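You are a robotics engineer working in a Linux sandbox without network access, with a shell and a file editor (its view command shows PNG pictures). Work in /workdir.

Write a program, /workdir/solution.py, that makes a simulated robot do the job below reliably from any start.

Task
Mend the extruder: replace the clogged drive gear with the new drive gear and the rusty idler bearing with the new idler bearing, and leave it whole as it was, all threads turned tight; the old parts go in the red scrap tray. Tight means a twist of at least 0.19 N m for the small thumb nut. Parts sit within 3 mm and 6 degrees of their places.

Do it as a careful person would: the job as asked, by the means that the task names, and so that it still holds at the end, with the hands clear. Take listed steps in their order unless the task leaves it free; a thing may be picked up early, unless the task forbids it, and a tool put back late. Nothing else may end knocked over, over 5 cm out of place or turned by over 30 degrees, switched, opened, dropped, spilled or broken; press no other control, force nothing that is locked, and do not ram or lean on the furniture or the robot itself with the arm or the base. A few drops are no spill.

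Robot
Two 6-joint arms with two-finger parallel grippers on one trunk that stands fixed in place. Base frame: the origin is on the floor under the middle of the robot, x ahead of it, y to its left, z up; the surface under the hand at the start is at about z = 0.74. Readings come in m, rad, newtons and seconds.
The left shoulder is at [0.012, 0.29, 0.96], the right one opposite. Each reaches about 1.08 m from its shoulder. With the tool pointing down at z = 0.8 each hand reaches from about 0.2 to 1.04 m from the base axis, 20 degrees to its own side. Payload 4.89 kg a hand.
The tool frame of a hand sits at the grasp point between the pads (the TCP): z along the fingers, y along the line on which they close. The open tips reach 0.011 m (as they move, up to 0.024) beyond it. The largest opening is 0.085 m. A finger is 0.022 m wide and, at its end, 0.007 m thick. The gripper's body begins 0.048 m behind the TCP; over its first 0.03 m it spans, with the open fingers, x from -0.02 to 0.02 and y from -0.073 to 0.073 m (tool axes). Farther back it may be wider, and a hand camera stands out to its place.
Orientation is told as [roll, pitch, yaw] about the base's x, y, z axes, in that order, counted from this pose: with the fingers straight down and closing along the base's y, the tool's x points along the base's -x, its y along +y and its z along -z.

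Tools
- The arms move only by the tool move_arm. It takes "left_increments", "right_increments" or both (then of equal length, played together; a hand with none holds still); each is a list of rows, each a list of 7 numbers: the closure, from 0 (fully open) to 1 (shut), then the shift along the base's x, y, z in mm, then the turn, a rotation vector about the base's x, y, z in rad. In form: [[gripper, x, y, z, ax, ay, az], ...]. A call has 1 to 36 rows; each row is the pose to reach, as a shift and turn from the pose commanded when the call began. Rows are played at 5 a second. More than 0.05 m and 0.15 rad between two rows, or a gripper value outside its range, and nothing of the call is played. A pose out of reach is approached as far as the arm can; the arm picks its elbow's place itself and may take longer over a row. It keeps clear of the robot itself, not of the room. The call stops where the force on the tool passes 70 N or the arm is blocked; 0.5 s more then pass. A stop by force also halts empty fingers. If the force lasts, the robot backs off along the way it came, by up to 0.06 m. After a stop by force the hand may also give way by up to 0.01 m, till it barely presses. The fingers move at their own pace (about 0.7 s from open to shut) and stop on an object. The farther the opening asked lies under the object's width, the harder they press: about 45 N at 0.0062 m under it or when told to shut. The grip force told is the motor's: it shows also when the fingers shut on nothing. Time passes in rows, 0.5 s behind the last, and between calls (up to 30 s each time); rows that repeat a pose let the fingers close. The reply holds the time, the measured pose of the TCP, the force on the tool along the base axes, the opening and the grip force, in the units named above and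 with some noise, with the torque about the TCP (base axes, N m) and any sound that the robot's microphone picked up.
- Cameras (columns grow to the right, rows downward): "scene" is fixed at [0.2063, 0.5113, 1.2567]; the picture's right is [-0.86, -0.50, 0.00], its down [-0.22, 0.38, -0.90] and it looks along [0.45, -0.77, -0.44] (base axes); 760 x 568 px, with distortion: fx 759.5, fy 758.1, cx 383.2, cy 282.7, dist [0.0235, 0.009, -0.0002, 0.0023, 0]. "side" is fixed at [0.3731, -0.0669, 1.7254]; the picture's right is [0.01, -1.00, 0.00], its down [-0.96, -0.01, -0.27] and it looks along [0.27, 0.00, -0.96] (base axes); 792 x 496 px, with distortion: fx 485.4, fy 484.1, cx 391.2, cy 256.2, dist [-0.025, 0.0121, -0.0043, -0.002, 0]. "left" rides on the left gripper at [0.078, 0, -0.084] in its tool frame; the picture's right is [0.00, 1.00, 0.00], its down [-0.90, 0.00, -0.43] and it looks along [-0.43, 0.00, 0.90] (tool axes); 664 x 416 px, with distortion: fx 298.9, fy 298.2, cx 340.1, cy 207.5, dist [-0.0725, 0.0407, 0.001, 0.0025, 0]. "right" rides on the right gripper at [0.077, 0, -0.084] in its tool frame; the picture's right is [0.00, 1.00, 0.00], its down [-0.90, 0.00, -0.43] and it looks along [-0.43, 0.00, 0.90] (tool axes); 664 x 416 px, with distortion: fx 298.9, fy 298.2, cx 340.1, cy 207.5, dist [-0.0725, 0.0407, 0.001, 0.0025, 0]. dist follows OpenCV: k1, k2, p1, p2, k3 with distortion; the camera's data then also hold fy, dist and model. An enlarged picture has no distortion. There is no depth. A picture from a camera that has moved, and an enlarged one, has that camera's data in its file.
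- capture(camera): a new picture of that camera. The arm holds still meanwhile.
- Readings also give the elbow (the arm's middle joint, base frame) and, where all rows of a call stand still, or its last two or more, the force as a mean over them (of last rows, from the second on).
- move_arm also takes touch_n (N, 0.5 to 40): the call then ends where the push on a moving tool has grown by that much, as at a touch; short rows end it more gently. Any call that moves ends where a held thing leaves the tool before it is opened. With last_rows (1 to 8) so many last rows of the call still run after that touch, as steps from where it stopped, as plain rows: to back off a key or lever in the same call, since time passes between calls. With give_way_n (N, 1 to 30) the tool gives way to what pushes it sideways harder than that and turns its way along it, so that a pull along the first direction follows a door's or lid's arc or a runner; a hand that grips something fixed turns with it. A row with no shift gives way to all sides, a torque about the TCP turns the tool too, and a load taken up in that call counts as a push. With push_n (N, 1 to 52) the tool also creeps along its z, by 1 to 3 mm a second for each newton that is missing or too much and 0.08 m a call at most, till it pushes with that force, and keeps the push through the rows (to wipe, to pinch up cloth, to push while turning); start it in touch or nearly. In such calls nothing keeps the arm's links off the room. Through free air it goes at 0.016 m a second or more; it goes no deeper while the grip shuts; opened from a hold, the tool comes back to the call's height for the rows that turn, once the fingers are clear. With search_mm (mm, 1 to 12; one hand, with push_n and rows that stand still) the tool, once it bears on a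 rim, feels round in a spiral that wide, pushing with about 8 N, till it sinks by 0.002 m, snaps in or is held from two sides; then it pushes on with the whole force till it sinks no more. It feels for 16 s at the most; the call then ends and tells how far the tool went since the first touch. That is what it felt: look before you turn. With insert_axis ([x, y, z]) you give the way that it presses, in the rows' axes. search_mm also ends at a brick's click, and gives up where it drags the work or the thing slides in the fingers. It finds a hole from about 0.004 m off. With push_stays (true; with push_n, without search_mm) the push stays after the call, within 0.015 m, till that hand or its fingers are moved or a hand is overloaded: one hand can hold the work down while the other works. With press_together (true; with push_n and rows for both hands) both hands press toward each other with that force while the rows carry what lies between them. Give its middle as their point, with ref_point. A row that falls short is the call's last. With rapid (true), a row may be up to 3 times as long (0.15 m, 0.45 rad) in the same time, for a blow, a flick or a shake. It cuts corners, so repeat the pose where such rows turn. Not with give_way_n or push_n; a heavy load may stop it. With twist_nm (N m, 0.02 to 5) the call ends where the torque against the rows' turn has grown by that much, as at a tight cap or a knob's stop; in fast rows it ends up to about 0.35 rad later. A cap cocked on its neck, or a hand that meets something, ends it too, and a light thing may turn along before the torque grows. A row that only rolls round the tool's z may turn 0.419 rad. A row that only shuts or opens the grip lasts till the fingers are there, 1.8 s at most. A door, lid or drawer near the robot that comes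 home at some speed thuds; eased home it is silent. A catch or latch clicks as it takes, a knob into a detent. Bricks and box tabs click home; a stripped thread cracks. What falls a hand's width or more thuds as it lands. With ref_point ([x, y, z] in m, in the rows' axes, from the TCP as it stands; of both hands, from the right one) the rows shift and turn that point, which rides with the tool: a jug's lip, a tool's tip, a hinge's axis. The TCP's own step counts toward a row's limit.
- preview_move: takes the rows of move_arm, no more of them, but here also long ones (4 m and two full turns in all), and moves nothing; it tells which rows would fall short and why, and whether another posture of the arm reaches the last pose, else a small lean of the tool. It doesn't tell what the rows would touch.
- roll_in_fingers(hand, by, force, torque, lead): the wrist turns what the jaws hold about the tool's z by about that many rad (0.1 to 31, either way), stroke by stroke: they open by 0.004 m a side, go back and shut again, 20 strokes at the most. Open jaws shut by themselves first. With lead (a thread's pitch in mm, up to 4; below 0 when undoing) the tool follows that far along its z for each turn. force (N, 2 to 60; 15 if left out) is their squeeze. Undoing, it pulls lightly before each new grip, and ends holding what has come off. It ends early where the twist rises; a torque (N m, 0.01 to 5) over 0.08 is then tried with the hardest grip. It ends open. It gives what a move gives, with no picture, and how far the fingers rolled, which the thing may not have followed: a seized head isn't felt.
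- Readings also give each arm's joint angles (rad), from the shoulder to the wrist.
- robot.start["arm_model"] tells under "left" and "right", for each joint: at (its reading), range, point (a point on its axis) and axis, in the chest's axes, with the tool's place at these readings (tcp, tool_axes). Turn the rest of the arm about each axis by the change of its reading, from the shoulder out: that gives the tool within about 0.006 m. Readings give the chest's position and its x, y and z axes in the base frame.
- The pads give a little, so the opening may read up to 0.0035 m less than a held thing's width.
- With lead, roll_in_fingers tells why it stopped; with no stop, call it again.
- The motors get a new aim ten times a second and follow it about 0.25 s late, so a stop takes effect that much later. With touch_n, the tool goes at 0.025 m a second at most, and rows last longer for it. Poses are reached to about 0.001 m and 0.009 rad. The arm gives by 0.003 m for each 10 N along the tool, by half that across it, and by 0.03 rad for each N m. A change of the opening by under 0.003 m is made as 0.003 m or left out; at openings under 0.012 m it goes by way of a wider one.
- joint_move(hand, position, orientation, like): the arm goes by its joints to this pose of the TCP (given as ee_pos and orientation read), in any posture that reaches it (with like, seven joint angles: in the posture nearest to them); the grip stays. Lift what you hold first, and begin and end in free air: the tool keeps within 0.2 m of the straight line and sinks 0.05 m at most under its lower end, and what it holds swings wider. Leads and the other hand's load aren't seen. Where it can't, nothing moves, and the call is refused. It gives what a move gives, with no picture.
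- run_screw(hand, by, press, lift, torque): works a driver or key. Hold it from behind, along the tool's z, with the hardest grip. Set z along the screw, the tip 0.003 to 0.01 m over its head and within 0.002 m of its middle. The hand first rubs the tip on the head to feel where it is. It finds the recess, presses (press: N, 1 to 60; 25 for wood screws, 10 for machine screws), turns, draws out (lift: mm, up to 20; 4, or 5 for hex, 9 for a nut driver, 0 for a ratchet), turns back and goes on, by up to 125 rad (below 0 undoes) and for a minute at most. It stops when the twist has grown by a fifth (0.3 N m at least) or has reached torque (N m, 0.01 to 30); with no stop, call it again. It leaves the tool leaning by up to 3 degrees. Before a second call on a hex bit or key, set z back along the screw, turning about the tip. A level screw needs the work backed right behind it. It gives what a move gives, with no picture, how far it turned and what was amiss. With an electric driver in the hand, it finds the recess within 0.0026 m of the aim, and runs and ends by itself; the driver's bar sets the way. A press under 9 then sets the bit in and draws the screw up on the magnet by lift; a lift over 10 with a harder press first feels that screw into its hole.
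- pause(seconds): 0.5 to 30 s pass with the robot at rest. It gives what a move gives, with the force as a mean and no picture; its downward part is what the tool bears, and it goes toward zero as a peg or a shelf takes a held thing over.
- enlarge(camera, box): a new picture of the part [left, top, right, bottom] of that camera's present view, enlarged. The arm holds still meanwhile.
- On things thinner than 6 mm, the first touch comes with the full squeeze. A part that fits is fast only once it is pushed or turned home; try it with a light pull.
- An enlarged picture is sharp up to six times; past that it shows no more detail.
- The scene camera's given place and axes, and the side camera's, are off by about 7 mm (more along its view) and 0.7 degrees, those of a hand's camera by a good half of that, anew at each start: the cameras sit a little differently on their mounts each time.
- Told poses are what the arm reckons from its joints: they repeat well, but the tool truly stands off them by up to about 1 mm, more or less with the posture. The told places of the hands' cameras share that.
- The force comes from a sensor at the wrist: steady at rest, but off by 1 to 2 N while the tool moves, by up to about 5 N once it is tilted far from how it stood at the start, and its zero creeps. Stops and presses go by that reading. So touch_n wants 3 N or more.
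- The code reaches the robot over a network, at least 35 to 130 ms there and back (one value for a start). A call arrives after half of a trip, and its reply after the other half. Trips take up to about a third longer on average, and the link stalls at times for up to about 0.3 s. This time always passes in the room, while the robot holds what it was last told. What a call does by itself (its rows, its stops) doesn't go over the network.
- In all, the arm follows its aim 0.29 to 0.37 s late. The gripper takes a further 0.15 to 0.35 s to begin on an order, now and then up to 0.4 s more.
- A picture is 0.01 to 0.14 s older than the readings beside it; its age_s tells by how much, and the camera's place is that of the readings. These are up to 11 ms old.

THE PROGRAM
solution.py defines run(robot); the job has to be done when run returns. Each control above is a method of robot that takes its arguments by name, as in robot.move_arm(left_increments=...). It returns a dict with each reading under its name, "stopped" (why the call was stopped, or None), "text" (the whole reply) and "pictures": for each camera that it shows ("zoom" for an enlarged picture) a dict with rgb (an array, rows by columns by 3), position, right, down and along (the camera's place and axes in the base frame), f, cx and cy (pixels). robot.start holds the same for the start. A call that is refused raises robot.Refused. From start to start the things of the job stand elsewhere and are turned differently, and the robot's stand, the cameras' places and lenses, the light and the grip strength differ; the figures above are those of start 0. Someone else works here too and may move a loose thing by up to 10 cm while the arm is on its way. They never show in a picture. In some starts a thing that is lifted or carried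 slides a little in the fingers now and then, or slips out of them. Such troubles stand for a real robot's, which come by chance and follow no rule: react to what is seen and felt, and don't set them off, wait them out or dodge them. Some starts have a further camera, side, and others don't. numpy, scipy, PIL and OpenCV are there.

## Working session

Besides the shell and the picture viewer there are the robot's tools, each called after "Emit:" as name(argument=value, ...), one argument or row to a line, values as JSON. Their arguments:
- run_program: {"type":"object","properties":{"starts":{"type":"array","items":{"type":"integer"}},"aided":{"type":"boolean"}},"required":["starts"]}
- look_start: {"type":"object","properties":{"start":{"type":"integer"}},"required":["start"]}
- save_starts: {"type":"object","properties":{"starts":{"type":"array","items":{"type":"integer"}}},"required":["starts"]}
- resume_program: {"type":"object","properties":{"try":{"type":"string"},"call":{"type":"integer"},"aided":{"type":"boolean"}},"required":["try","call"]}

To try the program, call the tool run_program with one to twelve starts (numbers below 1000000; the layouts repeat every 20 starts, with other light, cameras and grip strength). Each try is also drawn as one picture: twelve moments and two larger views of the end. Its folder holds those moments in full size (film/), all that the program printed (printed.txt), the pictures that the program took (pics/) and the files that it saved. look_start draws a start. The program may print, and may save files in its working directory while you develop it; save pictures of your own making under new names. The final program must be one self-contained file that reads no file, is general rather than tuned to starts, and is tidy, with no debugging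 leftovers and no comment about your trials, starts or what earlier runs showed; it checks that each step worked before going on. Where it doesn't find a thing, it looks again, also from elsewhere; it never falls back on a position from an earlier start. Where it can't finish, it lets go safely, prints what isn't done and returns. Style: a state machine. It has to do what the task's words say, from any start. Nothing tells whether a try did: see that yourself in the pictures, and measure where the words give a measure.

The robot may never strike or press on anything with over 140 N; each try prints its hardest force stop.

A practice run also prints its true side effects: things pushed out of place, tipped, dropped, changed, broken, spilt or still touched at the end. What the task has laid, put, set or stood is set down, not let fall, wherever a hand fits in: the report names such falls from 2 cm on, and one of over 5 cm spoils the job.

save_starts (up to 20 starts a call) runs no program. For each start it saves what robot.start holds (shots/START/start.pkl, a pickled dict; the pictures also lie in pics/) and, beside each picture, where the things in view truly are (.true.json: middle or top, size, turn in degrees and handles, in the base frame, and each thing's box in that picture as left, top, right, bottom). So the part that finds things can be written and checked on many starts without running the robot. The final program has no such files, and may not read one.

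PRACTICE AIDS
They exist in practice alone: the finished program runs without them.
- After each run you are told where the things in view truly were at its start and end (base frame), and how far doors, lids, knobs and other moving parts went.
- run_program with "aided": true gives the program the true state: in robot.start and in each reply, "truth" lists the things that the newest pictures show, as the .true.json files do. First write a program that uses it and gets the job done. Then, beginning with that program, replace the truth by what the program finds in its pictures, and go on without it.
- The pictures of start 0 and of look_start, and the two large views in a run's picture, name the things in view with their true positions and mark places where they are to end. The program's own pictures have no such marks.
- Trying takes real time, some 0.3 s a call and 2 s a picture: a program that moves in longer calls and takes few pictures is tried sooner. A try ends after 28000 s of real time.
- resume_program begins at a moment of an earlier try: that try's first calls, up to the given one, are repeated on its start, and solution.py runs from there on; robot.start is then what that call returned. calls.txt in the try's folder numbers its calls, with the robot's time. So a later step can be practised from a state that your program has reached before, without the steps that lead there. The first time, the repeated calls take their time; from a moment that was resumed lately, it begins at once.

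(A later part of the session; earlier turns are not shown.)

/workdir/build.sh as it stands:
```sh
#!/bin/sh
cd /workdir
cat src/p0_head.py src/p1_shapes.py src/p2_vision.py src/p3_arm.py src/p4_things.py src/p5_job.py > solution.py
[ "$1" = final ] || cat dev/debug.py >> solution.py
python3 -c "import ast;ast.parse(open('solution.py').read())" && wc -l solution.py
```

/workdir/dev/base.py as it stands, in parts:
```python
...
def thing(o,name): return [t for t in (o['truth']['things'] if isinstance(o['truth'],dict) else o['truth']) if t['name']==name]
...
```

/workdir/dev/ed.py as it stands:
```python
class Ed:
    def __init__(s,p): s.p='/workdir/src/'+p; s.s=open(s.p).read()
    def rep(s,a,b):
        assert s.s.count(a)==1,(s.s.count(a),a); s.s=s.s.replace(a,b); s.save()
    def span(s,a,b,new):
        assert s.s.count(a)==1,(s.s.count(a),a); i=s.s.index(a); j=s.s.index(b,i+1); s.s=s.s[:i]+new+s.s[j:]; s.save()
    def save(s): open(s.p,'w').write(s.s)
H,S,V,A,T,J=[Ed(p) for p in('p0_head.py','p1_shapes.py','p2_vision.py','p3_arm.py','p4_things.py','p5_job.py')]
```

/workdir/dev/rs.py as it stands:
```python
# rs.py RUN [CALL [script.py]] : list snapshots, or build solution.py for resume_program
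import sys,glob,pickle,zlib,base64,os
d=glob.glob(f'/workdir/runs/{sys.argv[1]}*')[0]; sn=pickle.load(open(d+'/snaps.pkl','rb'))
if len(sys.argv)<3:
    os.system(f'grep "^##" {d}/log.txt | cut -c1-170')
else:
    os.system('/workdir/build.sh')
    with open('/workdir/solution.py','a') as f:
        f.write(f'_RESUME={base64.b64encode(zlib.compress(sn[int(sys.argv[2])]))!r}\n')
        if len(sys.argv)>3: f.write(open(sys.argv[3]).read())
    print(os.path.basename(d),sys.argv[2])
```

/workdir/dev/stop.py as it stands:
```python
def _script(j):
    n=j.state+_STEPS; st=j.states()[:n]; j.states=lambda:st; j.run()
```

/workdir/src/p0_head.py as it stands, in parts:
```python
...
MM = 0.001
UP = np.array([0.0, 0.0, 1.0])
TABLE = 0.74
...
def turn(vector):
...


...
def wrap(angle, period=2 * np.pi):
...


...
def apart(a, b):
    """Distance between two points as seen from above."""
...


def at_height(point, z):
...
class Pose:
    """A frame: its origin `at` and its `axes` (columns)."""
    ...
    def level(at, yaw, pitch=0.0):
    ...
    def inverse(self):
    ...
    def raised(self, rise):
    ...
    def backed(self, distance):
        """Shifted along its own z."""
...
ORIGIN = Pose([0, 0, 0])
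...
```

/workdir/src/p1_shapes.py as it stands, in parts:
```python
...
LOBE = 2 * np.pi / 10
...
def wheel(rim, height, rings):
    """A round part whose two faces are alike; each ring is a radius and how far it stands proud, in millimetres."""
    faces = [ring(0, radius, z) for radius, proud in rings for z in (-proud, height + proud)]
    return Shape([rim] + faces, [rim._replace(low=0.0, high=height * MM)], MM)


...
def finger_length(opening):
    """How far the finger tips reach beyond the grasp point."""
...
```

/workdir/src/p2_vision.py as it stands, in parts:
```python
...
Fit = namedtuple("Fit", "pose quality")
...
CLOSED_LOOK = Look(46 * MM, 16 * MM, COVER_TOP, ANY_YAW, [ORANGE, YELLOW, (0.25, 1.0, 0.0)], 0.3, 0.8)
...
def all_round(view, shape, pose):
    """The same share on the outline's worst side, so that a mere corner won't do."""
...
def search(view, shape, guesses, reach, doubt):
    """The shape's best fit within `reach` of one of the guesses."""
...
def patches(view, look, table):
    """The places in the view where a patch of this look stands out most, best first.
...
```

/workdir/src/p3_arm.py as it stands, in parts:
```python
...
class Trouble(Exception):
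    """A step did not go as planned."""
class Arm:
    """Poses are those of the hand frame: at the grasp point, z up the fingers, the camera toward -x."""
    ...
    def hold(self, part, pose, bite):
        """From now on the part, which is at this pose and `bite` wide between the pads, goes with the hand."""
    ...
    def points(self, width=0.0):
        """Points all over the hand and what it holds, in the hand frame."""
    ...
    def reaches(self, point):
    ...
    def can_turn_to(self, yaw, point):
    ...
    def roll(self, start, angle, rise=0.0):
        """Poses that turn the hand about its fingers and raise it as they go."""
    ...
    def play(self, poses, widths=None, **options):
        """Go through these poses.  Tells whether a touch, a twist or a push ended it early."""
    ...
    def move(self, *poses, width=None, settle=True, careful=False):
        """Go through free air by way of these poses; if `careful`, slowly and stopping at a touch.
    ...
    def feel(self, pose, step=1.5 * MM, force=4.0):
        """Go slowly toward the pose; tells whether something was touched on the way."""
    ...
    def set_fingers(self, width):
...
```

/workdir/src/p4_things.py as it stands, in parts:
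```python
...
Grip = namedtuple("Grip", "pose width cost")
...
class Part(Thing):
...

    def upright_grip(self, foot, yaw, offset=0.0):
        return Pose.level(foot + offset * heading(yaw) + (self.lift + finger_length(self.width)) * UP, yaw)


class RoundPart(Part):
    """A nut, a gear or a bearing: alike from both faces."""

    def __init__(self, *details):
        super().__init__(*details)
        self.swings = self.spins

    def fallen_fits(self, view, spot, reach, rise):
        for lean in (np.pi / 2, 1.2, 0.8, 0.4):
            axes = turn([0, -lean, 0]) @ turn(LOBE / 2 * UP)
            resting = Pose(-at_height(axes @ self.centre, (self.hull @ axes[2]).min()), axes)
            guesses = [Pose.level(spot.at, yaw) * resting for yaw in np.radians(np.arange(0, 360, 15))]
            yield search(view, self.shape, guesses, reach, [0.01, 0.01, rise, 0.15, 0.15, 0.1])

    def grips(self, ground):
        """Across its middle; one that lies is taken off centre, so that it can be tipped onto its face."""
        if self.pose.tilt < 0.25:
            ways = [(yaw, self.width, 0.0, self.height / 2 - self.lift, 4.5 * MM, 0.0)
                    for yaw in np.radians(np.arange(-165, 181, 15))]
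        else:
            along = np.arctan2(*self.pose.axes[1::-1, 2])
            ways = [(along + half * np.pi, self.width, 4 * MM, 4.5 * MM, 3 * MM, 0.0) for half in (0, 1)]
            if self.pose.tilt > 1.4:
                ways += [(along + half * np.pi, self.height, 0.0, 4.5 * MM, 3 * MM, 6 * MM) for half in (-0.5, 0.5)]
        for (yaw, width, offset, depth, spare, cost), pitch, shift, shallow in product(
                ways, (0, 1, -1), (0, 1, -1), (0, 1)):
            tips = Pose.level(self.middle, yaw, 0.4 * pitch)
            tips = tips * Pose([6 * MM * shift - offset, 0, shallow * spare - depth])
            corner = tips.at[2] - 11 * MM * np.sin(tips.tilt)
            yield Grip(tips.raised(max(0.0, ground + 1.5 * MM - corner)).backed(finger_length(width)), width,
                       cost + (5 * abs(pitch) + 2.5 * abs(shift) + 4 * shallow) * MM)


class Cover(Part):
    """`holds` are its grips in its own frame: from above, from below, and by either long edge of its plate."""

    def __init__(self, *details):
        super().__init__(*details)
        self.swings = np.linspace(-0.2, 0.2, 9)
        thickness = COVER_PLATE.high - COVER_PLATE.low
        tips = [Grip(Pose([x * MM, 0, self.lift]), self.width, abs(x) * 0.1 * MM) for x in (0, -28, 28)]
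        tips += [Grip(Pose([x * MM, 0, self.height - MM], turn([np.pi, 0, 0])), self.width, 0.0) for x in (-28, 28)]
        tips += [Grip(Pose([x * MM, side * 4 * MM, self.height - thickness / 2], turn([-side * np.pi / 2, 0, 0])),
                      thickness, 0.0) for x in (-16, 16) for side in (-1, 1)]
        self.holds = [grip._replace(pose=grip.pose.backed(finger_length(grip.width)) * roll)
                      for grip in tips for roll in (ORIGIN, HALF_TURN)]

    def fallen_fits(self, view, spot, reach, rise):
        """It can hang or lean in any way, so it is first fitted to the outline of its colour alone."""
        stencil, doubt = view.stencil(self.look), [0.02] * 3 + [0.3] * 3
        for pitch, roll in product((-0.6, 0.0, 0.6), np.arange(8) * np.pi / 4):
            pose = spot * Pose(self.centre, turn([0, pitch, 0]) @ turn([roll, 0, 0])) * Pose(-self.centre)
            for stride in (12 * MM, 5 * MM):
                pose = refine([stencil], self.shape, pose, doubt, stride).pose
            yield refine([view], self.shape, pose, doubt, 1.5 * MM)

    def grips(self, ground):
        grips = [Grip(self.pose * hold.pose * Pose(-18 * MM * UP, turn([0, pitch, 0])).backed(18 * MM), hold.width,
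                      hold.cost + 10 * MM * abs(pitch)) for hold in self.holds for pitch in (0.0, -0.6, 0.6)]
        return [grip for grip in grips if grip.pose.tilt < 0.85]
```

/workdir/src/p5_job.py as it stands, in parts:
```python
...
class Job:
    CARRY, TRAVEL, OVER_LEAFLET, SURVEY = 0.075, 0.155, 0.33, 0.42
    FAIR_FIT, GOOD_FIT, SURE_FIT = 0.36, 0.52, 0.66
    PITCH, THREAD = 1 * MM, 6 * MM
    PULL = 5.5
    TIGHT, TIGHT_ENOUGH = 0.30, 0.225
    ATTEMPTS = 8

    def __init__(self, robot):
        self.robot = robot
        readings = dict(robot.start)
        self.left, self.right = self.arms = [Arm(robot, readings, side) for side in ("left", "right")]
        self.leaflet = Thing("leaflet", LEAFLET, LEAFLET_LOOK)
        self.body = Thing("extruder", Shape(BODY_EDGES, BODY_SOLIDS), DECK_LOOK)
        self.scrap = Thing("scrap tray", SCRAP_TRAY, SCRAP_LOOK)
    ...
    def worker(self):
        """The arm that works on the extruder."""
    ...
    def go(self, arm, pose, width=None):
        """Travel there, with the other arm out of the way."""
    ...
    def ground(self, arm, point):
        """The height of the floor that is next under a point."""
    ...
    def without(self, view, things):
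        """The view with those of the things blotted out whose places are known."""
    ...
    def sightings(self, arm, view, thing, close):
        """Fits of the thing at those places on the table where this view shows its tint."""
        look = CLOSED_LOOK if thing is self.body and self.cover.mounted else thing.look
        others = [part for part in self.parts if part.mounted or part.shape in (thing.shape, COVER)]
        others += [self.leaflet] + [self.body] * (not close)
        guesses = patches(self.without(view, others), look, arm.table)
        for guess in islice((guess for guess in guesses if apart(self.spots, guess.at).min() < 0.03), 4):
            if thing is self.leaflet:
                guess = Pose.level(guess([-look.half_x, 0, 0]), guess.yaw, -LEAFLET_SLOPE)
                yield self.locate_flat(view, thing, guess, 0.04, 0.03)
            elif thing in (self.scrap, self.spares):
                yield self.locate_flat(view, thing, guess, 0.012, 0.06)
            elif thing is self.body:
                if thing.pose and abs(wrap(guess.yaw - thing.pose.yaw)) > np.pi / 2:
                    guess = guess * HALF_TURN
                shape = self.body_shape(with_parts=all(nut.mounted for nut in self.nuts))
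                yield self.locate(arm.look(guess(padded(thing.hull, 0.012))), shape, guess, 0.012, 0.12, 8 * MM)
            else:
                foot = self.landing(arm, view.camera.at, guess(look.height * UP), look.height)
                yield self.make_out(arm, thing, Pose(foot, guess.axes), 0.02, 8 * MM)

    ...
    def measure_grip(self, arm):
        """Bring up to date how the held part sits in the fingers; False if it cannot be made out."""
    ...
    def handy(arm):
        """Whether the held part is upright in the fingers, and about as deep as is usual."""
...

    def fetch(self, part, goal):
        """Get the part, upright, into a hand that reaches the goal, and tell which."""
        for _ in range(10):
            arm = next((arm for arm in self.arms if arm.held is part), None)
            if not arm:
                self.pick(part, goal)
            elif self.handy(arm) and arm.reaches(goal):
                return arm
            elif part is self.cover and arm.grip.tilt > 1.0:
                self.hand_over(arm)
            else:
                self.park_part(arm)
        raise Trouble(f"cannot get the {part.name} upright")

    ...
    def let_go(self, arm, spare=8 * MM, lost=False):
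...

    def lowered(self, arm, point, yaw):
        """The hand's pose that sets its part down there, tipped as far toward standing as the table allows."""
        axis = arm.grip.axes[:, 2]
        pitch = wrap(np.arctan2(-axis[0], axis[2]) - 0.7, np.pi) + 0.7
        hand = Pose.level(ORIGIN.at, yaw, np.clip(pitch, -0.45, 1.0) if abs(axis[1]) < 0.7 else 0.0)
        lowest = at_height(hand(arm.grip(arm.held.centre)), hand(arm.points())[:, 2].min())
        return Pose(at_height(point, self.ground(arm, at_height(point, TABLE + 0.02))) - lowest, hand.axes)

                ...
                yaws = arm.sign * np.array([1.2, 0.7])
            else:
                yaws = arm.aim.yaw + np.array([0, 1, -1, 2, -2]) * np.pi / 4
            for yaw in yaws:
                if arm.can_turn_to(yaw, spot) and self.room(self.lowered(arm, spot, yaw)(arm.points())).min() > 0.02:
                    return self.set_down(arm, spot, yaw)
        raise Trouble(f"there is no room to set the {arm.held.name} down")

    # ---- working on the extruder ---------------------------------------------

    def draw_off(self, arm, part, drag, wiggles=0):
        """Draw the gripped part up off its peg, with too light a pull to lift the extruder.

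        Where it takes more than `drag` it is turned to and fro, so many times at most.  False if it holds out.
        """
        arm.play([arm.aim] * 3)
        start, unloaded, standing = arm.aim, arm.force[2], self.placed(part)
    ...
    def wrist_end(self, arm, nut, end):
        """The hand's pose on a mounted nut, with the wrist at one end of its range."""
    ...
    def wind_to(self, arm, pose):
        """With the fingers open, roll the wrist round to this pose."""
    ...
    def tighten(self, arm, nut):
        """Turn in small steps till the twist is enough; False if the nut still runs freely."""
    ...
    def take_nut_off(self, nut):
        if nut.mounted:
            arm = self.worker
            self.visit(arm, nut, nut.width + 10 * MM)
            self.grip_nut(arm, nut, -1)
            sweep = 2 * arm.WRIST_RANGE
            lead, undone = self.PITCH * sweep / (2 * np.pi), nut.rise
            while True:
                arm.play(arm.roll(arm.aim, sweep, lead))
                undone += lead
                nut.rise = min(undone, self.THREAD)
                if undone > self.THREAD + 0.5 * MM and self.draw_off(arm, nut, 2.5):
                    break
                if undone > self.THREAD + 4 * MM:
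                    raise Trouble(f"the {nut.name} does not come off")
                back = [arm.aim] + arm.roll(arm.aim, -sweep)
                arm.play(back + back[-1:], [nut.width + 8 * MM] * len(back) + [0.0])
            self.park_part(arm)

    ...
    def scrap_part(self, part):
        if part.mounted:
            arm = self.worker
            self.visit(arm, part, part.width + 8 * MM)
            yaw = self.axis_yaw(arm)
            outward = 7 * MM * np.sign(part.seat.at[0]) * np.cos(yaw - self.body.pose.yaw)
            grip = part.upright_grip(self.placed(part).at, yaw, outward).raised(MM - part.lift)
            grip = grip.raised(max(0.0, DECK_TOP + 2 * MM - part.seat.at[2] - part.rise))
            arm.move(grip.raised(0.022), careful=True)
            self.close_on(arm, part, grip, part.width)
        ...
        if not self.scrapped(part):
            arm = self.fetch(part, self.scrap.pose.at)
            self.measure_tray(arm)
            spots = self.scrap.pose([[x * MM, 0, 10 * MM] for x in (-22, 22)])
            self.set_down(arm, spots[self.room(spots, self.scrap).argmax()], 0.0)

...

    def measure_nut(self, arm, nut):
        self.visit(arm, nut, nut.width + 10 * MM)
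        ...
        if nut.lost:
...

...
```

```bash
cd /workdir && cat > dev/e1.py <<'E'
exec(open('/workdir/dev/ed.py').read())
S.rep("for z in (-proud, height + proud)]","for z in (height + proud, -proud)]")
T.span('class RoundPart(Part):','class Cover(Part):','''class RoundPart(Part):
    """A nut, a gear or a bearing.  Its two faces look alike, so which is the top has to be kept in mind."""

    def __init__(self, *details):
        super().__init__(*details)
        self.swings = self.spins
        self.flip = Pose(2 * self.centre, turn([np.pi, 0, 0]))

    def fits(self, *details):
        top = UP if self.lost else self.pose.axes[:, 2]
        for pose, merit in super().fits(*details):
            yield Fit(pose if pose.axes[:, 2] @ top >= 0 else pose * self.flip, merit)

    def fallen_fits(self, view, spot, reach, rise):
        for lean in (np.pi / 2, 1.2, 0.8, 0.4):
            axes = turn([0, -lean, 0]) @ turn(LOBE / 2 * UP)
            resting = Pose(-at_height(axes @ self.centre, (self.hull @ axes[2]).min()), axes)
            guesses = [Pose.level(spot.at, yaw) * resting for yaw in np.radians(np.arange(0, 360, 15))]
            pose, merit = search(view, self.shape, guesses, reach, [0.01, 0.01, rise, 0.15, 0.15, 0.1])
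            yield Fit(pose, min(merit, 1.6 * all_round(view, self.shape, pose)))

    def grips(self, ground):
        """Across its middle; one that is not upright is best taken so that it can be tipped toward that."""
        top = self.pose.axes[:, 2]
        if abs(top[2]) > 0.97:
            ways = [(yaw, self.width, 0.0, self.height / 2 - self.lift, 4.5 * MM)
                    for yaw in np.radians(np.arange(-165, 181, 15))]
        else:
            along = np.arctan2(top[1], top[0])
            ways = [(along + half * np.pi, self.width, 4 * MM, 4.5 * MM, 3 * MM) for half in (0, 1)]
            if abs(top[2]) < 0.17:
                ways += [(along + half * np.pi, self.height, 0.0, 4.5 * MM, 3 * MM) for half in (-0.5, 0.5)]
        for (yaw, width, offset, depth, spare), pitch, shift, shallow in product(ways, (0, 1, -1), (0, 1, -1), (0, 1)):
            tips = Pose.level(self.middle, yaw, 0.4 * pitch)
            tips = tips * Pose([6 * MM * shift - offset, 0, shallow * spare - depth])
            corner = tips.at[2] - 11 * MM * np.sin(tips.tilt)
            held = tips.inverse() * self.pose
            askew = (Pose.level(ORIGIN.at, 0.0, self.righting(held)) * held).tilt
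            yield Grip(tips.raised(max(0.0, ground + 1.5 * MM - corner)).backed(finger_length(width)), width,
                       (5 * abs(pitch) + 2.5 * abs(shift) + 4 * shallow + self.FUSS * askew) * MM)


''')
T.rep('''    def __init__(self, *details):
        super().__init__(*details)
        self.swings = self.spins
''','''    FUSS = 20

    def __init__(self, *details):
        super().__init__(*details)
        self.swings = self.spins
''')
T.rep("self.FUSS * askew","20 * askew"); T.rep("    FUSS = 20\n\n","")
T.rep('''    def upright_grip(self''','''    def righting(self, held):
        """The hand's pitch that comes as near to standing it up as the table allows, from its pose in the hand."""
        x, y, z = held.axes[:, 2]
        return np.clip(wrap(np.arctan2(-x, z) - 0.7) + 0.7, -0.45, 1.0) if abs(y) < 0.7 else 0.0

    def upright_grip(self''')
T.rep('''    def grips(self, ground):
        grips = [Grip(self.pose * hold.pose''','''    def righting(self, held):
        """It is too long to be tipped over, so one that is upside down is laid on its back."""
        return super().righting(held if held.tilt < np.pi / 2 else held * Pose(ORIGIN.at, turn([0, np.pi, 0])))

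    def grips(self, ground):
        grips = [Grip(self.pose * hold.pose''')
J.span('    def lowered(self','    # ---- working on the extruder','''    def lowered(self, arm, spot):
        """The hand's pose, turned as the spot is, that sets its part down there."""
        hand = Pose(ORIGIN.at, spot.axes)
        lowest = at_height(hand(arm.grip(arm.held.centre)), hand(arm.points())[:, 2].min())
        return Pose(at_height(spot.at, self.ground(arm, at_height(spot.at, TABLE + 0.02))) - lowest, hand.axes)

    def set_down(self, arm, spot):
        self.go(arm, self.lowered(arm, spot).raised(0.045))
        self.measure_grip(arm)
        pose = self.lowered(arm, spot)
        arm.move(pose.raised(20 * MM), settle=False)
        if not arm.feel(pose.raised(-10 * MM), step=2 * MM) or arm.aim.at[2] > pose.at[2] + 12 * MM:
            raise Trouble(f"the {arm.held.name} did not come to rest where it should")
        self.let_go(arm)
        arm.move(arm.aim.backed(30 * MM), settle=False)

    def park_part(self, arm):
        """Set the held part down, tipped toward upright, on free table well in from the edge and near the extruder."""
        room = self.room(self.spots + 6 * MM * UP) - arm.held.shape.solids[0].half_x
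        merits = (10 * np.minimum(room, 0.065) + 10 * np.minimum(self.inland, 0.13)
                  - apart(self.spots, self.body.pose.at + [-0.12, -0.06, 0]))
        merits[~(arm.reaches(self.spots) & self.worker.reaches(self.spots))] = -9
        pitch = arm.held.righting(arm.grip)
        yaws = arm.sign * np.array([1.2, 0.7]) if pitch > 0.6 else arm.aim.yaw + np.array([0, 1, -1, 2, -2]) * np.pi / 4
        for point, yaw in product(self.spots[np.argsort(-merits)[:90:3]], yaws):
            spot = Pose.level(point, yaw, pitch)
            if arm.can_turn_to(yaw, point) and self.room(self.lowered(arm, spot)(arm.points())).min() > 0.02:
                return self.set_down(arm, spot)
        raise Trouble(f"there is no room to set the {arm.held.name} down")

''')
J.rep("self.set_down(arm, spots[self.room(spots, self.scrap).argmax()], 0.0)","self.set_down(arm, Pose(spots[self.room(spots, self.scrap).argmax()]))")
J.rep("arm = self.fetch(part, self.scrap.pose.at)","arm = self.fetch(part, self.scrap.pose.at, upright=False)")
J.rep('''    def fetch(self, part, goal):
        """Get the part, upright, into a hand that reaches the goal, and tell which."""''','''    def fetch(self, part, goal, upright=True):
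        """Get the part into a hand that reaches the goal, and tell which."""''')
J.rep("elif self.handy(arm) and arm.reaches(goal):","elif arm.reaches(goal) and (self.handy(arm) or not upright):")
J.span('''        sweep = 2 * arm.WRIST_RANGE
        for _ in range(12):''','    def measure_nut(','''        tight = False
        for _ in range(int(nut.rise / self.LEAD) + 4):
            tight = met and self.tighten(arm, nut)
            if tight:
                break
            drop = min(self.LEAD, nut.rise)
            nut.rise -= drop
            met = arm.play([arm.aim] + arm.roll(arm.aim, -self.SWEEP, -drop), nut.width - 3 * MM, twist_nm=0.1)
            arm.set_fingers(nut.width + 8 * MM)
            self.wind_to(arm, self.wrist_end(arm, nut, 1))
        self.measure_nut(arm, nut)
        if nut.rise > 1.2 * MM:
            raise Trouble(f"the {nut.name} does not go down onto the cover")
        if not (tight or met):
            nut.pose, nut.mounted = nut.pose * nut.flip, False
            raise Trouble(f"the {nut.name} takes no thread, so it has to be turned over")
        if not tight:
            raise Trouble(f"the {nut.name} does not come tight")
        nut.rise = 0.0

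''')
J.span('''            sweep = 2 * arm.WRIST_RANGE
            lead, undone''','''                nut.rise = min(undone''','''            undone = nut.rise
            while True:
                arm.play(arm.roll(arm.aim, self.SWEEP, self.LEAD))
                undone += self.LEAD
''')
J.rep("back = [arm.aim] + arm.roll(arm.aim, -sweep)","back = [arm.aim] + arm.roll(arm.aim, -self.SWEEP)")
J.rep("    PITCH, THREAD = 1 * MM, 6 * MM\n","    PITCH, THREAD = 1 * MM, 6 * MM\n    SWEEP = 2 * Arm.WRIST_RANGE\n    LEAD = PITCH * SWEEP / (2 * np.pi)\n")
J.span('''        others = [part for part in self.parts if part.mounted or part.shape in''','''            if thing is self.leaflet:''','''        view = self.without(view, [self.leaflet, *self.parts])
        views = [self.without(view, [self.body])] + [view] * close
        for guess in (guess for view in views for guess in islice(
                (guess for guess in patches(view, look, arm.table) if apart(self.spots, guess.at).min() < 0.012), 4)):
''')
E
python3 dev/e1.py; python3 dev/names.py | grep -v "unused local"; sed -n '/def sightings/,/def seek/p' src/p5_job.py
```

```text
unused globals set()
unused attrs set()
unknown attrs {'_replace', 'x', 'half_y', 'corner', 'y', 'half_x', 'high', 'low'}
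long []
    def sightings(self, arm, view, thing, close):
        """Fits of the thing at those places on the table where this view shows its tint."""
        look = CLOSED_LOOK if thing is self.body and self.cover.mounted else thing.look
        view = self.without(view, [self.leaflet, *self.parts])
        views = [self.without(view, [self.body])] + [view] * close
        for guess in (guess for view in views for guess in islice(
                (guess for guess in patches(view, look, arm.table) if apart(self.spots, guess.at).min() < 0.012), 4)):
            if thing is self.leaflet:
                guess = Pose.level(guess([-look.half_x, 0, 0]), guess.yaw, -LEAFLET_SLOPE)
                yield self.locate_flat(view, thing, guess, 0.04, 0.03)
            elif thing in (self.scrap, self.spares):
                yield self.locate_flat(view, thing, guess, 0.012, 0.06)
            elif thing is self.body:
                if thing.pose and abs(wrap(guess.yaw - thing.pose.yaw)) > np.pi / 2:
                    guess = guess * HALF_TURN
                shape = self.body_shape(with_parts=all(nut.mounted for nut in self.nuts))
                yield self.locate(arm.look(guess(padded(thing.hull, 0.012))), shape, guess, 0.012, 0.12, 8 * MM)
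            else:
                foot = self.landing(arm, view.camera.at, guess(look.height * UP), look.height)
                yield self.make_out(arm, thing, Pose(foot, guess.axes), 0.02, 8 * MM)

    def seek(self, part):
```

```bash
cd /workdir && cat > dev/e1.py <<'E'
exec(open('/workdir/dev/ed.py').read())
J.span('    def sightings(self','            if thing is self.leaflet:','''    def candidates(self, arm, view, look, close):
        """Places on the table where the view shows this look: round the extruder, and from close by also on it."""
        view = self.without(view, [self.leaflet, *self.parts])
        for view in [self.without(view, [self.body])] + [view] * close:
            yield from islice((guess for guess in patches(view, look, arm.table)
                               if apart(self.spots, guess.at).min() < min(0.03, 1.3 * look.half_y)), 4)

    def sightings(self, arm, view, thing, close):
        """Fits of the thing at each of the places where it might be."""
        look = CLOSED_LOOK if thing is self.body and self.cover.mounted else thing.look
        for guess in self.candidates(arm, view, look, close):
''')
E
python3 dev/e1.py; python3 dev/names.py | grep -v "unused local"; python3 dev/rs.py 027_start206 | sed -n 12,22p;  python3 dev/rs.py 027_start300 | sed -n 10,16p; echo "_STEPS=1" > /tmp/s1.py; cat dev/stop.py >> /tmp/s1.py; python3 dev/rs.py 027_start206 324 /tmp/s1.py
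```

```text
unused globals set()
unused attrs set()
unknown attrs {'low', 'x', 'corner', 'half_y', 'y', 'half_x', '_replace', 'high'}
long []
## [147] 324.4 done: scrap the clogged gear
## [195] 428.3 done: scrap the rusty bearing
## [202] DROP new gear [468.0, 88.0, 895.0]
## [204] 449.5 trouble at 'fit the new gear': the new gear slipped out of the left hand
## [233] 503.4 done: fit the new gear
## [254] 545.4 done: fit the new bearing
## [274] 590.0 done: fit the cover
## [324] 703.2 done: tighten the first thumb nut
## [378] 840.9 trouble at 'tighten the second thumb nut': the second thumb nut does not come tight
## [443] 988.2 trouble at 'tighten the second thumb nut': the second thumb nut does not come tight
## [508] 1133.8 trouble at 'tighten the second thumb nut': the second thumb nut does not come tight
## [124] 285.5 done: take the cover off
## [127] 287.9 done: tell the gear's end from the bearing's
## [137] DROP clogged gear [617.0, -162.0, 894.0]
## [139] 308.5 trouble at 'scrap the clogged gear': the clogged gear slipped out of the right hand
## [176] 397.2 trouble at 'scrap the clogged gear': the fingers did not close on the clogged gear
## [209] 472.3 trouble at 'scrap the clogged gear': the clogged gear is not where it was
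## [243] 562.0 trouble at 'scrap the clogged gear': the clogged gear is not where it was
1823 solution.py
027_start206 324
```

Emit:
resume_program(
  try="027_start206",
  call=324,
  aided=true,
)

```text
start 206: the program ran to its end; ended at 947 s after 115 calls; force stops 0; side effects: none; picture: runs/028_start206/film.png
truly, at the start (base frame, m): extruder body middle [0.474, 0.077, 0.787], turned -70.0 degrees; new drive gear middle [0.623, 0.112, 0.747], turned -5.0 degrees; new idler bearing middle [0.594, 0.393, 0.749], turned -38.0 degrees; extruder cover middle [0.474, 0.077, 0.807], turned -70.0 degrees; small thumb nut middle [0.461, 0.112, 0.826], turned -70.0 degrees; small thumb nut middle [0.487, 0.042, 0.826], turned -70.0 degrees; clogged drive gear middle [0.47, 0.087, 0.801], turned -70.0 degrees; rusty idler bearing middle [0.478, 0.067, 0.801], turned -70.0 degrees; red scrap tray top [0.569, -0.101, 0.744], turned -63.0 degrees; extruder spares tray middle [0.568, 0.344, 0.744], turned -89.0 degrees; scrap tray middle [0.569, -0.101, 0.752], turned -63.0 degrees; leaflet middle [0.793, 0.064, 0.873], turned -85.0 degrees
truly, at the end (base frame, m): extruder body middle [0.472, 0.077, 0.787], turned -69.0 degrees; new drive gear middle [0.468, 0.088, 0.801], turned 162.0 degrees; new idler bearing middle [0.476, 0.067, 0.801], turned -107.0 degrees; extruder cover middle [0.472, 0.077, 0.807], turned -69.0 degrees; small thumb nut middle [0.459, 0.112, 0.826], turned -89.0 degrees; small thumb nut middle [0.485, 0.043, 0.826], turned 148.0 degrees; clogged drive gear middle [0.579, -0.12, 0.751], turned 0.0 degrees; rusty idler bearing middle [0.559, -0.081, 0.749], turned -1.0 degrees; red scrap tray top [0.569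, -0.101, 0.744], turned -63.0 degrees; extruder spares tray middle [0.568, 0.344, 0.744], turned -89.0 degrees
[359] 775.7 trouble at 'tighten the second thumb nut': the second thumb nut takes no thread, so it has to be turned over
real 1111 cpu 7 pics 22
```

```bash
cd /workdir && ls runs | tail -3 && python3 dev/lg.py 028_start206 357 440 175 "wind_to|set_fingers<put_nut_on"
```

```text
027_start301
027_start302
028_start206
[357] 775.7 r move<travel<go 30  p [458.8,112.2,894.2] o [0.002] F [-0.1,0.7,0.0] Tz -0.01 w 34.1 0.0  
[358] pic #6 locate<measure_body<visit BODY q 0.8 [471.88,77.3,739.3] rpy [0.0,0.0,-69.6]
[359] pic #7 look_at_peg<measure_nut<put_nut_on NUT q 0.91 [458.93,112.4,818.84] rpy [0.0,0.0,-71.7]
## [359] 775.7 trouble at 'tighten the second thumb nut': the second thumb nut takes no thread,so it has to be turned over
[360] 779.8 r move<travel<rest 14  p [479.8,-460.0,1070.1] o [0.003] F [0.0,1.0,0.1] Tz -0.01 w 34.1 0.1  
[361] 782.7 l move<travel<go 11  p [432.0,112.2,893.6] o [-0.002,-0.4,-0.004] F [-1.4,-1.1,-0.0] Tz -0.03 w 45.1 0.1  
[362] pic #8 fits<fits<surest NUT q 0.83 [459.77,112.9,819.42] rpy [0.0,0.0,-72.2]
[363] 785.1 l move<pick<recover 7  p [440.4,113.1,874.9] o [-0.002,-0.4,-0.002] F [-1.4,-0.7,0.0] Tz 0.01 w 37.2 0.0  
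[364] pic #9 fits<fits<surest NUT q 0.82 [459.8,112.7,819.91] rpy [0.0,0.0,-72.3]
[365] 788.1 l feel<close_on<pick 10  p [452.0,112.3,847.2] o [-0.002,-0.398,0.005] F [-1.5,0.0,-0.3] Tz -0.03 w 37.2 0.1  
[366] 789.6 l set_fingers<close_on<pick 1  p [452.0,112.3,847.3] o [-0.002,-0.4,0.005] F [-1.7,-0.4,0.1] Tz -0.01 w 24.7 38.3  
[367] 792.2 l move<pick<recover 10  p [452.0,112.6,892.7] o [-0.002,-0.398,0.005] F [-2.2,-0.6,-0.6] Tz -0.02 w 24.7 38.2  
[368] 796.2 l move<travel<go 16  p [425.2,217.7,809.5] o [0.011,1.0,0.708] F [1.6,-1.9,0.0] Tz -0.19 w 24.7 38.0  
[369] pic #10 measure_grip<set_down<park_part NUT q 0.91 [1.54,0.3,-18.82] rpy [160.3,6.3,-73.4]
[370] 797.2 l move<set_down<park_part 1  p [426.3,218.2,786.1] o [0.002,1.0,0.698] F [2.0,-1.1,0.4] Tz -0.15 w 24.7 37.9  
[371] 800.6 l feel<set_down<park_part 16  p [426.1,218.0,764.5] e [-0.1,-0.2,8.3] o [0.0,1.0,0.697] F [1.6,-1.5,0.7] Tz -0.16 w 24.7 37.6 STOP14 touch
[372] 801.9 l set_fingers<let_go<set_down 1  p [426.1,218.0,764.5] o [-0.002,1.002,0.696] F [1.9,-1.4,0.0] Tz -0.19 w 33.6 0.0  
[373] 802.8 l move<set_down<park_part 1  p [445.9,234.4,780.4] o [-0.002,1.0,0.697] F [2.2,-1.1,-0.6] Tz -0.17 w 33.6 0.2  
[374] 807.2 l move<travel<go 19  p [363.2,166.5,884.8] o [-0.002,-0.401,0.696] F [-1.3,-0.4,0.4] Tz -0.06 w 45.6 0.1  
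[375] pic #11 fits<fits<surest NUT q 0.97 [420.07,209.26,751.54] rpy [88.5,32.6,-49.7]
[376] 812.9 l move<pick<fetch 22  p [398.3,190.3,795.2] o [0.0,-0.399,0.714] F [-1.2,0.1,-0.1] Tz -0.08 w 37.7 0.0  
[377] pic #12 fits<fits<surest NUT q 0.99 [419.53,209.15,752.17] rpy [88.5,32.6,-49.6]
[378] 815.9 l feel<close_on<pick 10  p [407.0,197.7,768.4] o [0.0,-0.4,0.724] F [-1.6,-0.3,0.2] Tz -0.07 w 37.7 0.0  
[379] 817.4 l set_fingers<close_on<pick 1  p [407.0,197.7,768.4] o [0.0,-0.4,0.724] F [-1.4,-0.2,0.4] Tz -0.08 w 24.7 37.7  
[380] 819.8 l move<pick<fetch 9  p [393.7,186.6,809.3] o [0.0,-0.4,0.724] F [-1.2,0.2,-0.6] Tz -0.09 w 24.7 38.0  
[381] 824.1 l move<travel<go 17  p [595.5,143.0,807.2] o [0.004,1.0,1.202] F [0.2,-1.8,-0.8] Tz -0.04 w 24.7 37.5  
[382] pic #13 measure_grip<set_down<park_part NUT q 0.88 [8.81,0.29,-21.48] rpy [62.2,29.4,-104.9]
[383] 825.3 l move<set_down<park_part 2  p [595.8,142.9,781.7] o [0.003,1.002,1.204] F [0.6,-2.2,-0.3] Tz -0.09 w 24.7 37.9  
[384] 828.5 l feel<set_down<park_part 16  p [596.0,143.2,762.3] e [0.5,0.1,10.5] o [0.002,1.0,1.202] F [-0.1,-2.9,1.0] Tz -0.04 w 24.7 37.7 STOP13 touch
[385] 829.9 l set_fingers<let_go<set_down 1  p [596.0,143.2,762.3] o [0.004,1.0,1.202] F [-0.0,-2.5,0.4] Tz -0.04 w 33.6 0.1  
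[386] 830.8 l move<set_down<park_part 1  p [604.6,166.5,778.0] o [0.002,1.0,1.202] F [0.2,-2.4,-0.5] Tz -0.08 w 33.6 0.1  
[387] 834.3 l move<travel<go 14  p [589.9,129.9,894.7] o [1.045] F [0.1,1.0,0.5] Tz -0.02 w 45.6 0.1  
[388] pic #14 fits<fits<surest NUT q 0.95 [591.33,132.49,739.76] rpy [0.0,0.0,-53.6]
[389] 839.7 l move<pick<fetch 22  p [591.2,132.6,795.7] o [1.045] F [-0.1,0.1,0.8] Tz 0.0 w 37.7 0.0  
[390] pic #15 fits<fits<surest NUT q 0.97 [591.44,132.21,739.72] rpy [0.0,0.0,-53.6]
[391] 842.9 l feel<close_on<pick 11  p [591.1,132.8,765.3] o [1.045] F [0.2,-0.1,0.4] Tz -0.01 w 37.7 0.1  
[392] 844.5 l set_fingers<close_on<pick 1  p [591.1,132.8,765.6] o [1.054] F [-0.3,0.1,0.5] Tz -0.01 w 24.7 38.0  
[393] 847.8 l move<travel<go 13  p [459.0,111.9,894.7] o [0.004] F [-0.5,0.3,-0.1] Tz -0.03 w 24.7 37.7  
[394] pic #16 locate<measure_body<visit BODY q 0.83 [472.02,77.54,739.8] rpy [0.0,0.0,-70.0]
[395] pic #17 measure_grip<put_on<put_nut_on NUT q 0.9 [0.08,0.31,-26.44] rpy [1.1,0.6,-114.2]
[396] 849.8 l move<put_on<put_nut_on 4  p [459.6,112.0,865.0] o [0.004] F [0.3,-0.3,0.3] Tz -0.02 w 24.7 38.1  
[397] 852.2 l feel<put_on<put_nut_on 9  p [460.5,111.9,852.8] o [-0.002,0.024,0.003] F [0.7,0.1,0.6] Tz 0.0 w 24.7 37.1  
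[398] 853.5 l set_fingers<let_go<put_on 1  p [460.5,111.9,852.8] o [-0.002,0.024,0.005] F [0.3,0.3,0.7] Tz 0.0 w 31.7 0.1  
[399] 855.2 l move<travel<go 5  p [459.4,112.7,894.3] o [0.005] F [-0.2,0.0,0.4] Tz -0.02 w 35.5 0.0  
[400] pic #18 locate<measure_body<visit BODY q 0.8 [471.85,77.5,739.8] rpy [0.0,0.0,-69.9]
[401] pic #19 look_at_peg<measure_nut<put_nut_on NUT q 0.96 [459.17,112.35,826.06] rpy [0.0,0.0,-41.9]
[403] 860.3 l feel<close_on<grip_nut 9  p [459.0,112.4,852.0] o [2.26] F [-0.6,-0.3,0.2] Tz -0.01 w 35.5 0.1  
[404] 861.7 l set_fingers<close_on<grip_nut 1  p [459.1,112.5,852.1] o [2.26] F [-0.3,0.1,0.4] Tz -0.02 w 24.7 36.8  
[405] 865.6 l put_nut_on 14 {'twist_nm': 0.1} p [458.3,112.2,851.3] o [-3.047] F [-3.4,-1.2,0.5] Tz 0.01 w 24.7 19.9  
[408] 875.6 l put_nut_on 14 {'twist_nm': 0.1} p [459.2,112.3,850.3] o [-3.042] F [-0.2,0.4,-0.1] Tz 0.0 w 24.7 17.5  
[411] 884.4 l put_nut_on 14 {'twist_nm': 0.1} p [458.7,112.1,849.2] o [-3.042] F [-0.6,0.8,0.3] Tz 0.01 w 24.7 17.6  
[414] 894.4 l put_nut_on 14 {'twist_nm': 0.1} p [459.1,112.0,848.6] o [-3.046] F [-0.2,1.0,-0.1] Tz 0.0 w 24.7 17.3  
[417] 904.0 l put_nut_on 14 {'twist_nm': 0.1} p [459.1,112.0,847.8] o [-3.042] F [0.3,0.2,0.5] Tz 0.0 w 24.7 17.1  
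[420] 913.2 l put_nut_on 14 {'twist_nm': 0.1} p [459.2,112.2,847.4] o [-3.04] F [0.5,0.0,-0.1] Tz 0.0 w 24.7 17.4  
[423] 922.0 l put_nut_on 14 {'twist_nm': 0.1} p [459.0,112.1,846.5] o [-3.04] F [-0.3,0.2,0.0] Tz 0.0 w 24.7 17.6  
[426] 928.8 l put_nut_on 14 {'twist_nm': 0.1} p [459.1,111.8,845.8] o [1.66] F [-0.2,0.2,0.2] Tz -0.2 w 24.7 18.0 STOP4 the torque grew by the amount asked
[429] 932.4 l tighten<put_nut_on 2  p [459.1,111.8,845.9] o [2.27] F [-0.1,0.2,0.1] Tz -0.02 w 34.3 0.0  
[430] 933.6 l set_fingers<tighten<put_nut_on 1  p [459.2,111.9,845.9] o [2.27] F [0.0,0.5,0.4] Tz -0.13 w 24.7 37.5  
[431] 934.7 l tighten<put_nut_on 2  p [459.1,111.9,845.9] o [2.22] F [-0.7,0.3,0.3] Tz 0.08 w 24.7 38.3  
[432] 935.8 l tighten<put_nut_on 2  p [459.1,111.9,845.9] o [2.175] F [-1.1,1.0,1.6] Tz 0.06 w 24.7 38.3  
[433] 936.8 l tighten<put_nut_on 2  p [459.1,111.9,845.9] o [2.127] F [0.2,-0.1,0.0] Tz 0.28 w 24.7 37.7  
[434] 937.9 l tighten<put_nut_on 2  p [459.1,111.9,845.9] o [2.078] F [0.3,1.0,0.3] Tz 0.28 w 24.7 37.6  
[435] 939.2 l set_fingers<tighten<put_nut_on 1  p [459.1,111.9,845.9] o [2.07] F [-0.0,0.7,0.3] Tz -0.02 w 33.6 0.0  
[436] 943.8 l move<travel<go 20  p [458.7,112.4,895.3] o [0.008] F [0.2,-0.2,0.1] Tz -0.03 w 36.7 0.0  
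[437] pic #20 locate<measure_body<visit BODY q 0.78 [471.47,77.75,739.8] rpy [0.0,0.0,-69.3]
[438] pic #21 look_at_peg<measure_nut<put_nut_on NUT q 0.93 [458.44,112.47,820.05] rpy [0.0,0.0,-48.6]
## [438] 943.8 done: tighten the second thumb nut
[439] 946.9 l move<travel<rest 9  p [479.7,459.5,1069.4] o [-0.002] F [-0.6,-0.7,0.2] Tz -0.04 w 36.7 0.0  
```

```bash
cd /workdir && python3 dev/rs.py 027_start300 139 /tmp/s1.py
```

```text
1823 solution.py
027_start300 139
```

Emit:
resume_program(
  try="027_start300",
  call=139,
  aided=true,
)

```text
start 300: the program ran to its end; ended at 377 s after 35 calls; force stops 0; side effects: none; picture: runs/029_start300/film.png
truly, at the start (base frame, m): extruder body middle [0.549, -0.067, 0.787], turned -152.0 degrees; new drive gear middle [0.665, -0.197, 0.747], turned -149.0 degrees; new idler bearing middle [0.721, 0.106, 0.749], turned 66.0 degrees; extruder cover middle [0.549, -0.067, 0.807], turned -152.0 degrees; small thumb nut middle [0.582, -0.05, 0.826], turned -152.0 degrees; small thumb nut middle [0.516, -0.084, 0.826], turned -152.0 degrees; clogged drive gear middle [0.559, -0.062, 0.801], turned -152.0 degrees; rusty idler bearing middle [0.539, -0.072, 0.801], turned -152.0 degrees; red scrap tray top [0.69, -0.353, 0.744], turned -73.0 degrees; scrap tray middle [0.69, -0.353, 0.752], turned -73.0 degrees; extruder spares tray middle [0.668, 0.143, 0.744], turned -91.0 degrees
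truly, at the end (base frame, m): extruder body middle [0.549, -0.067, 0.787], turned -152.0 degrees; new drive gear middle [0.665, -0.197, 0.747], turned -149.0 degrees; new idler bearing middle [0.721, 0.106, 0.749], turned 66.0 degrees; extruder cover middle [0.425, 0.054, 0.753], turned -152.0 degrees; small thumb nut middle [0.427, -0.2, 0.746], turned 72.0 degrees; small thumb nut middle [0.472, -0.111, 0.746], turned 139.0 degrees; clogged drive gear middle [0.69, -0.376, 0.753], turned -89.0 degrees; rusty idler bearing middle [0.539, -0.072, 0.801], turned -152.0 degrees; red scrap tray top [0.69, -0.353, 0.744], turned -73.0 degrees; scrap tray middle [0.69, -0.353, 0.752], turned -73.0 degrees
[149] 325.7 trouble at 'scrap the clogged gear': the clogged gear is not where it was
real 455 cpu 12 pics 10
```

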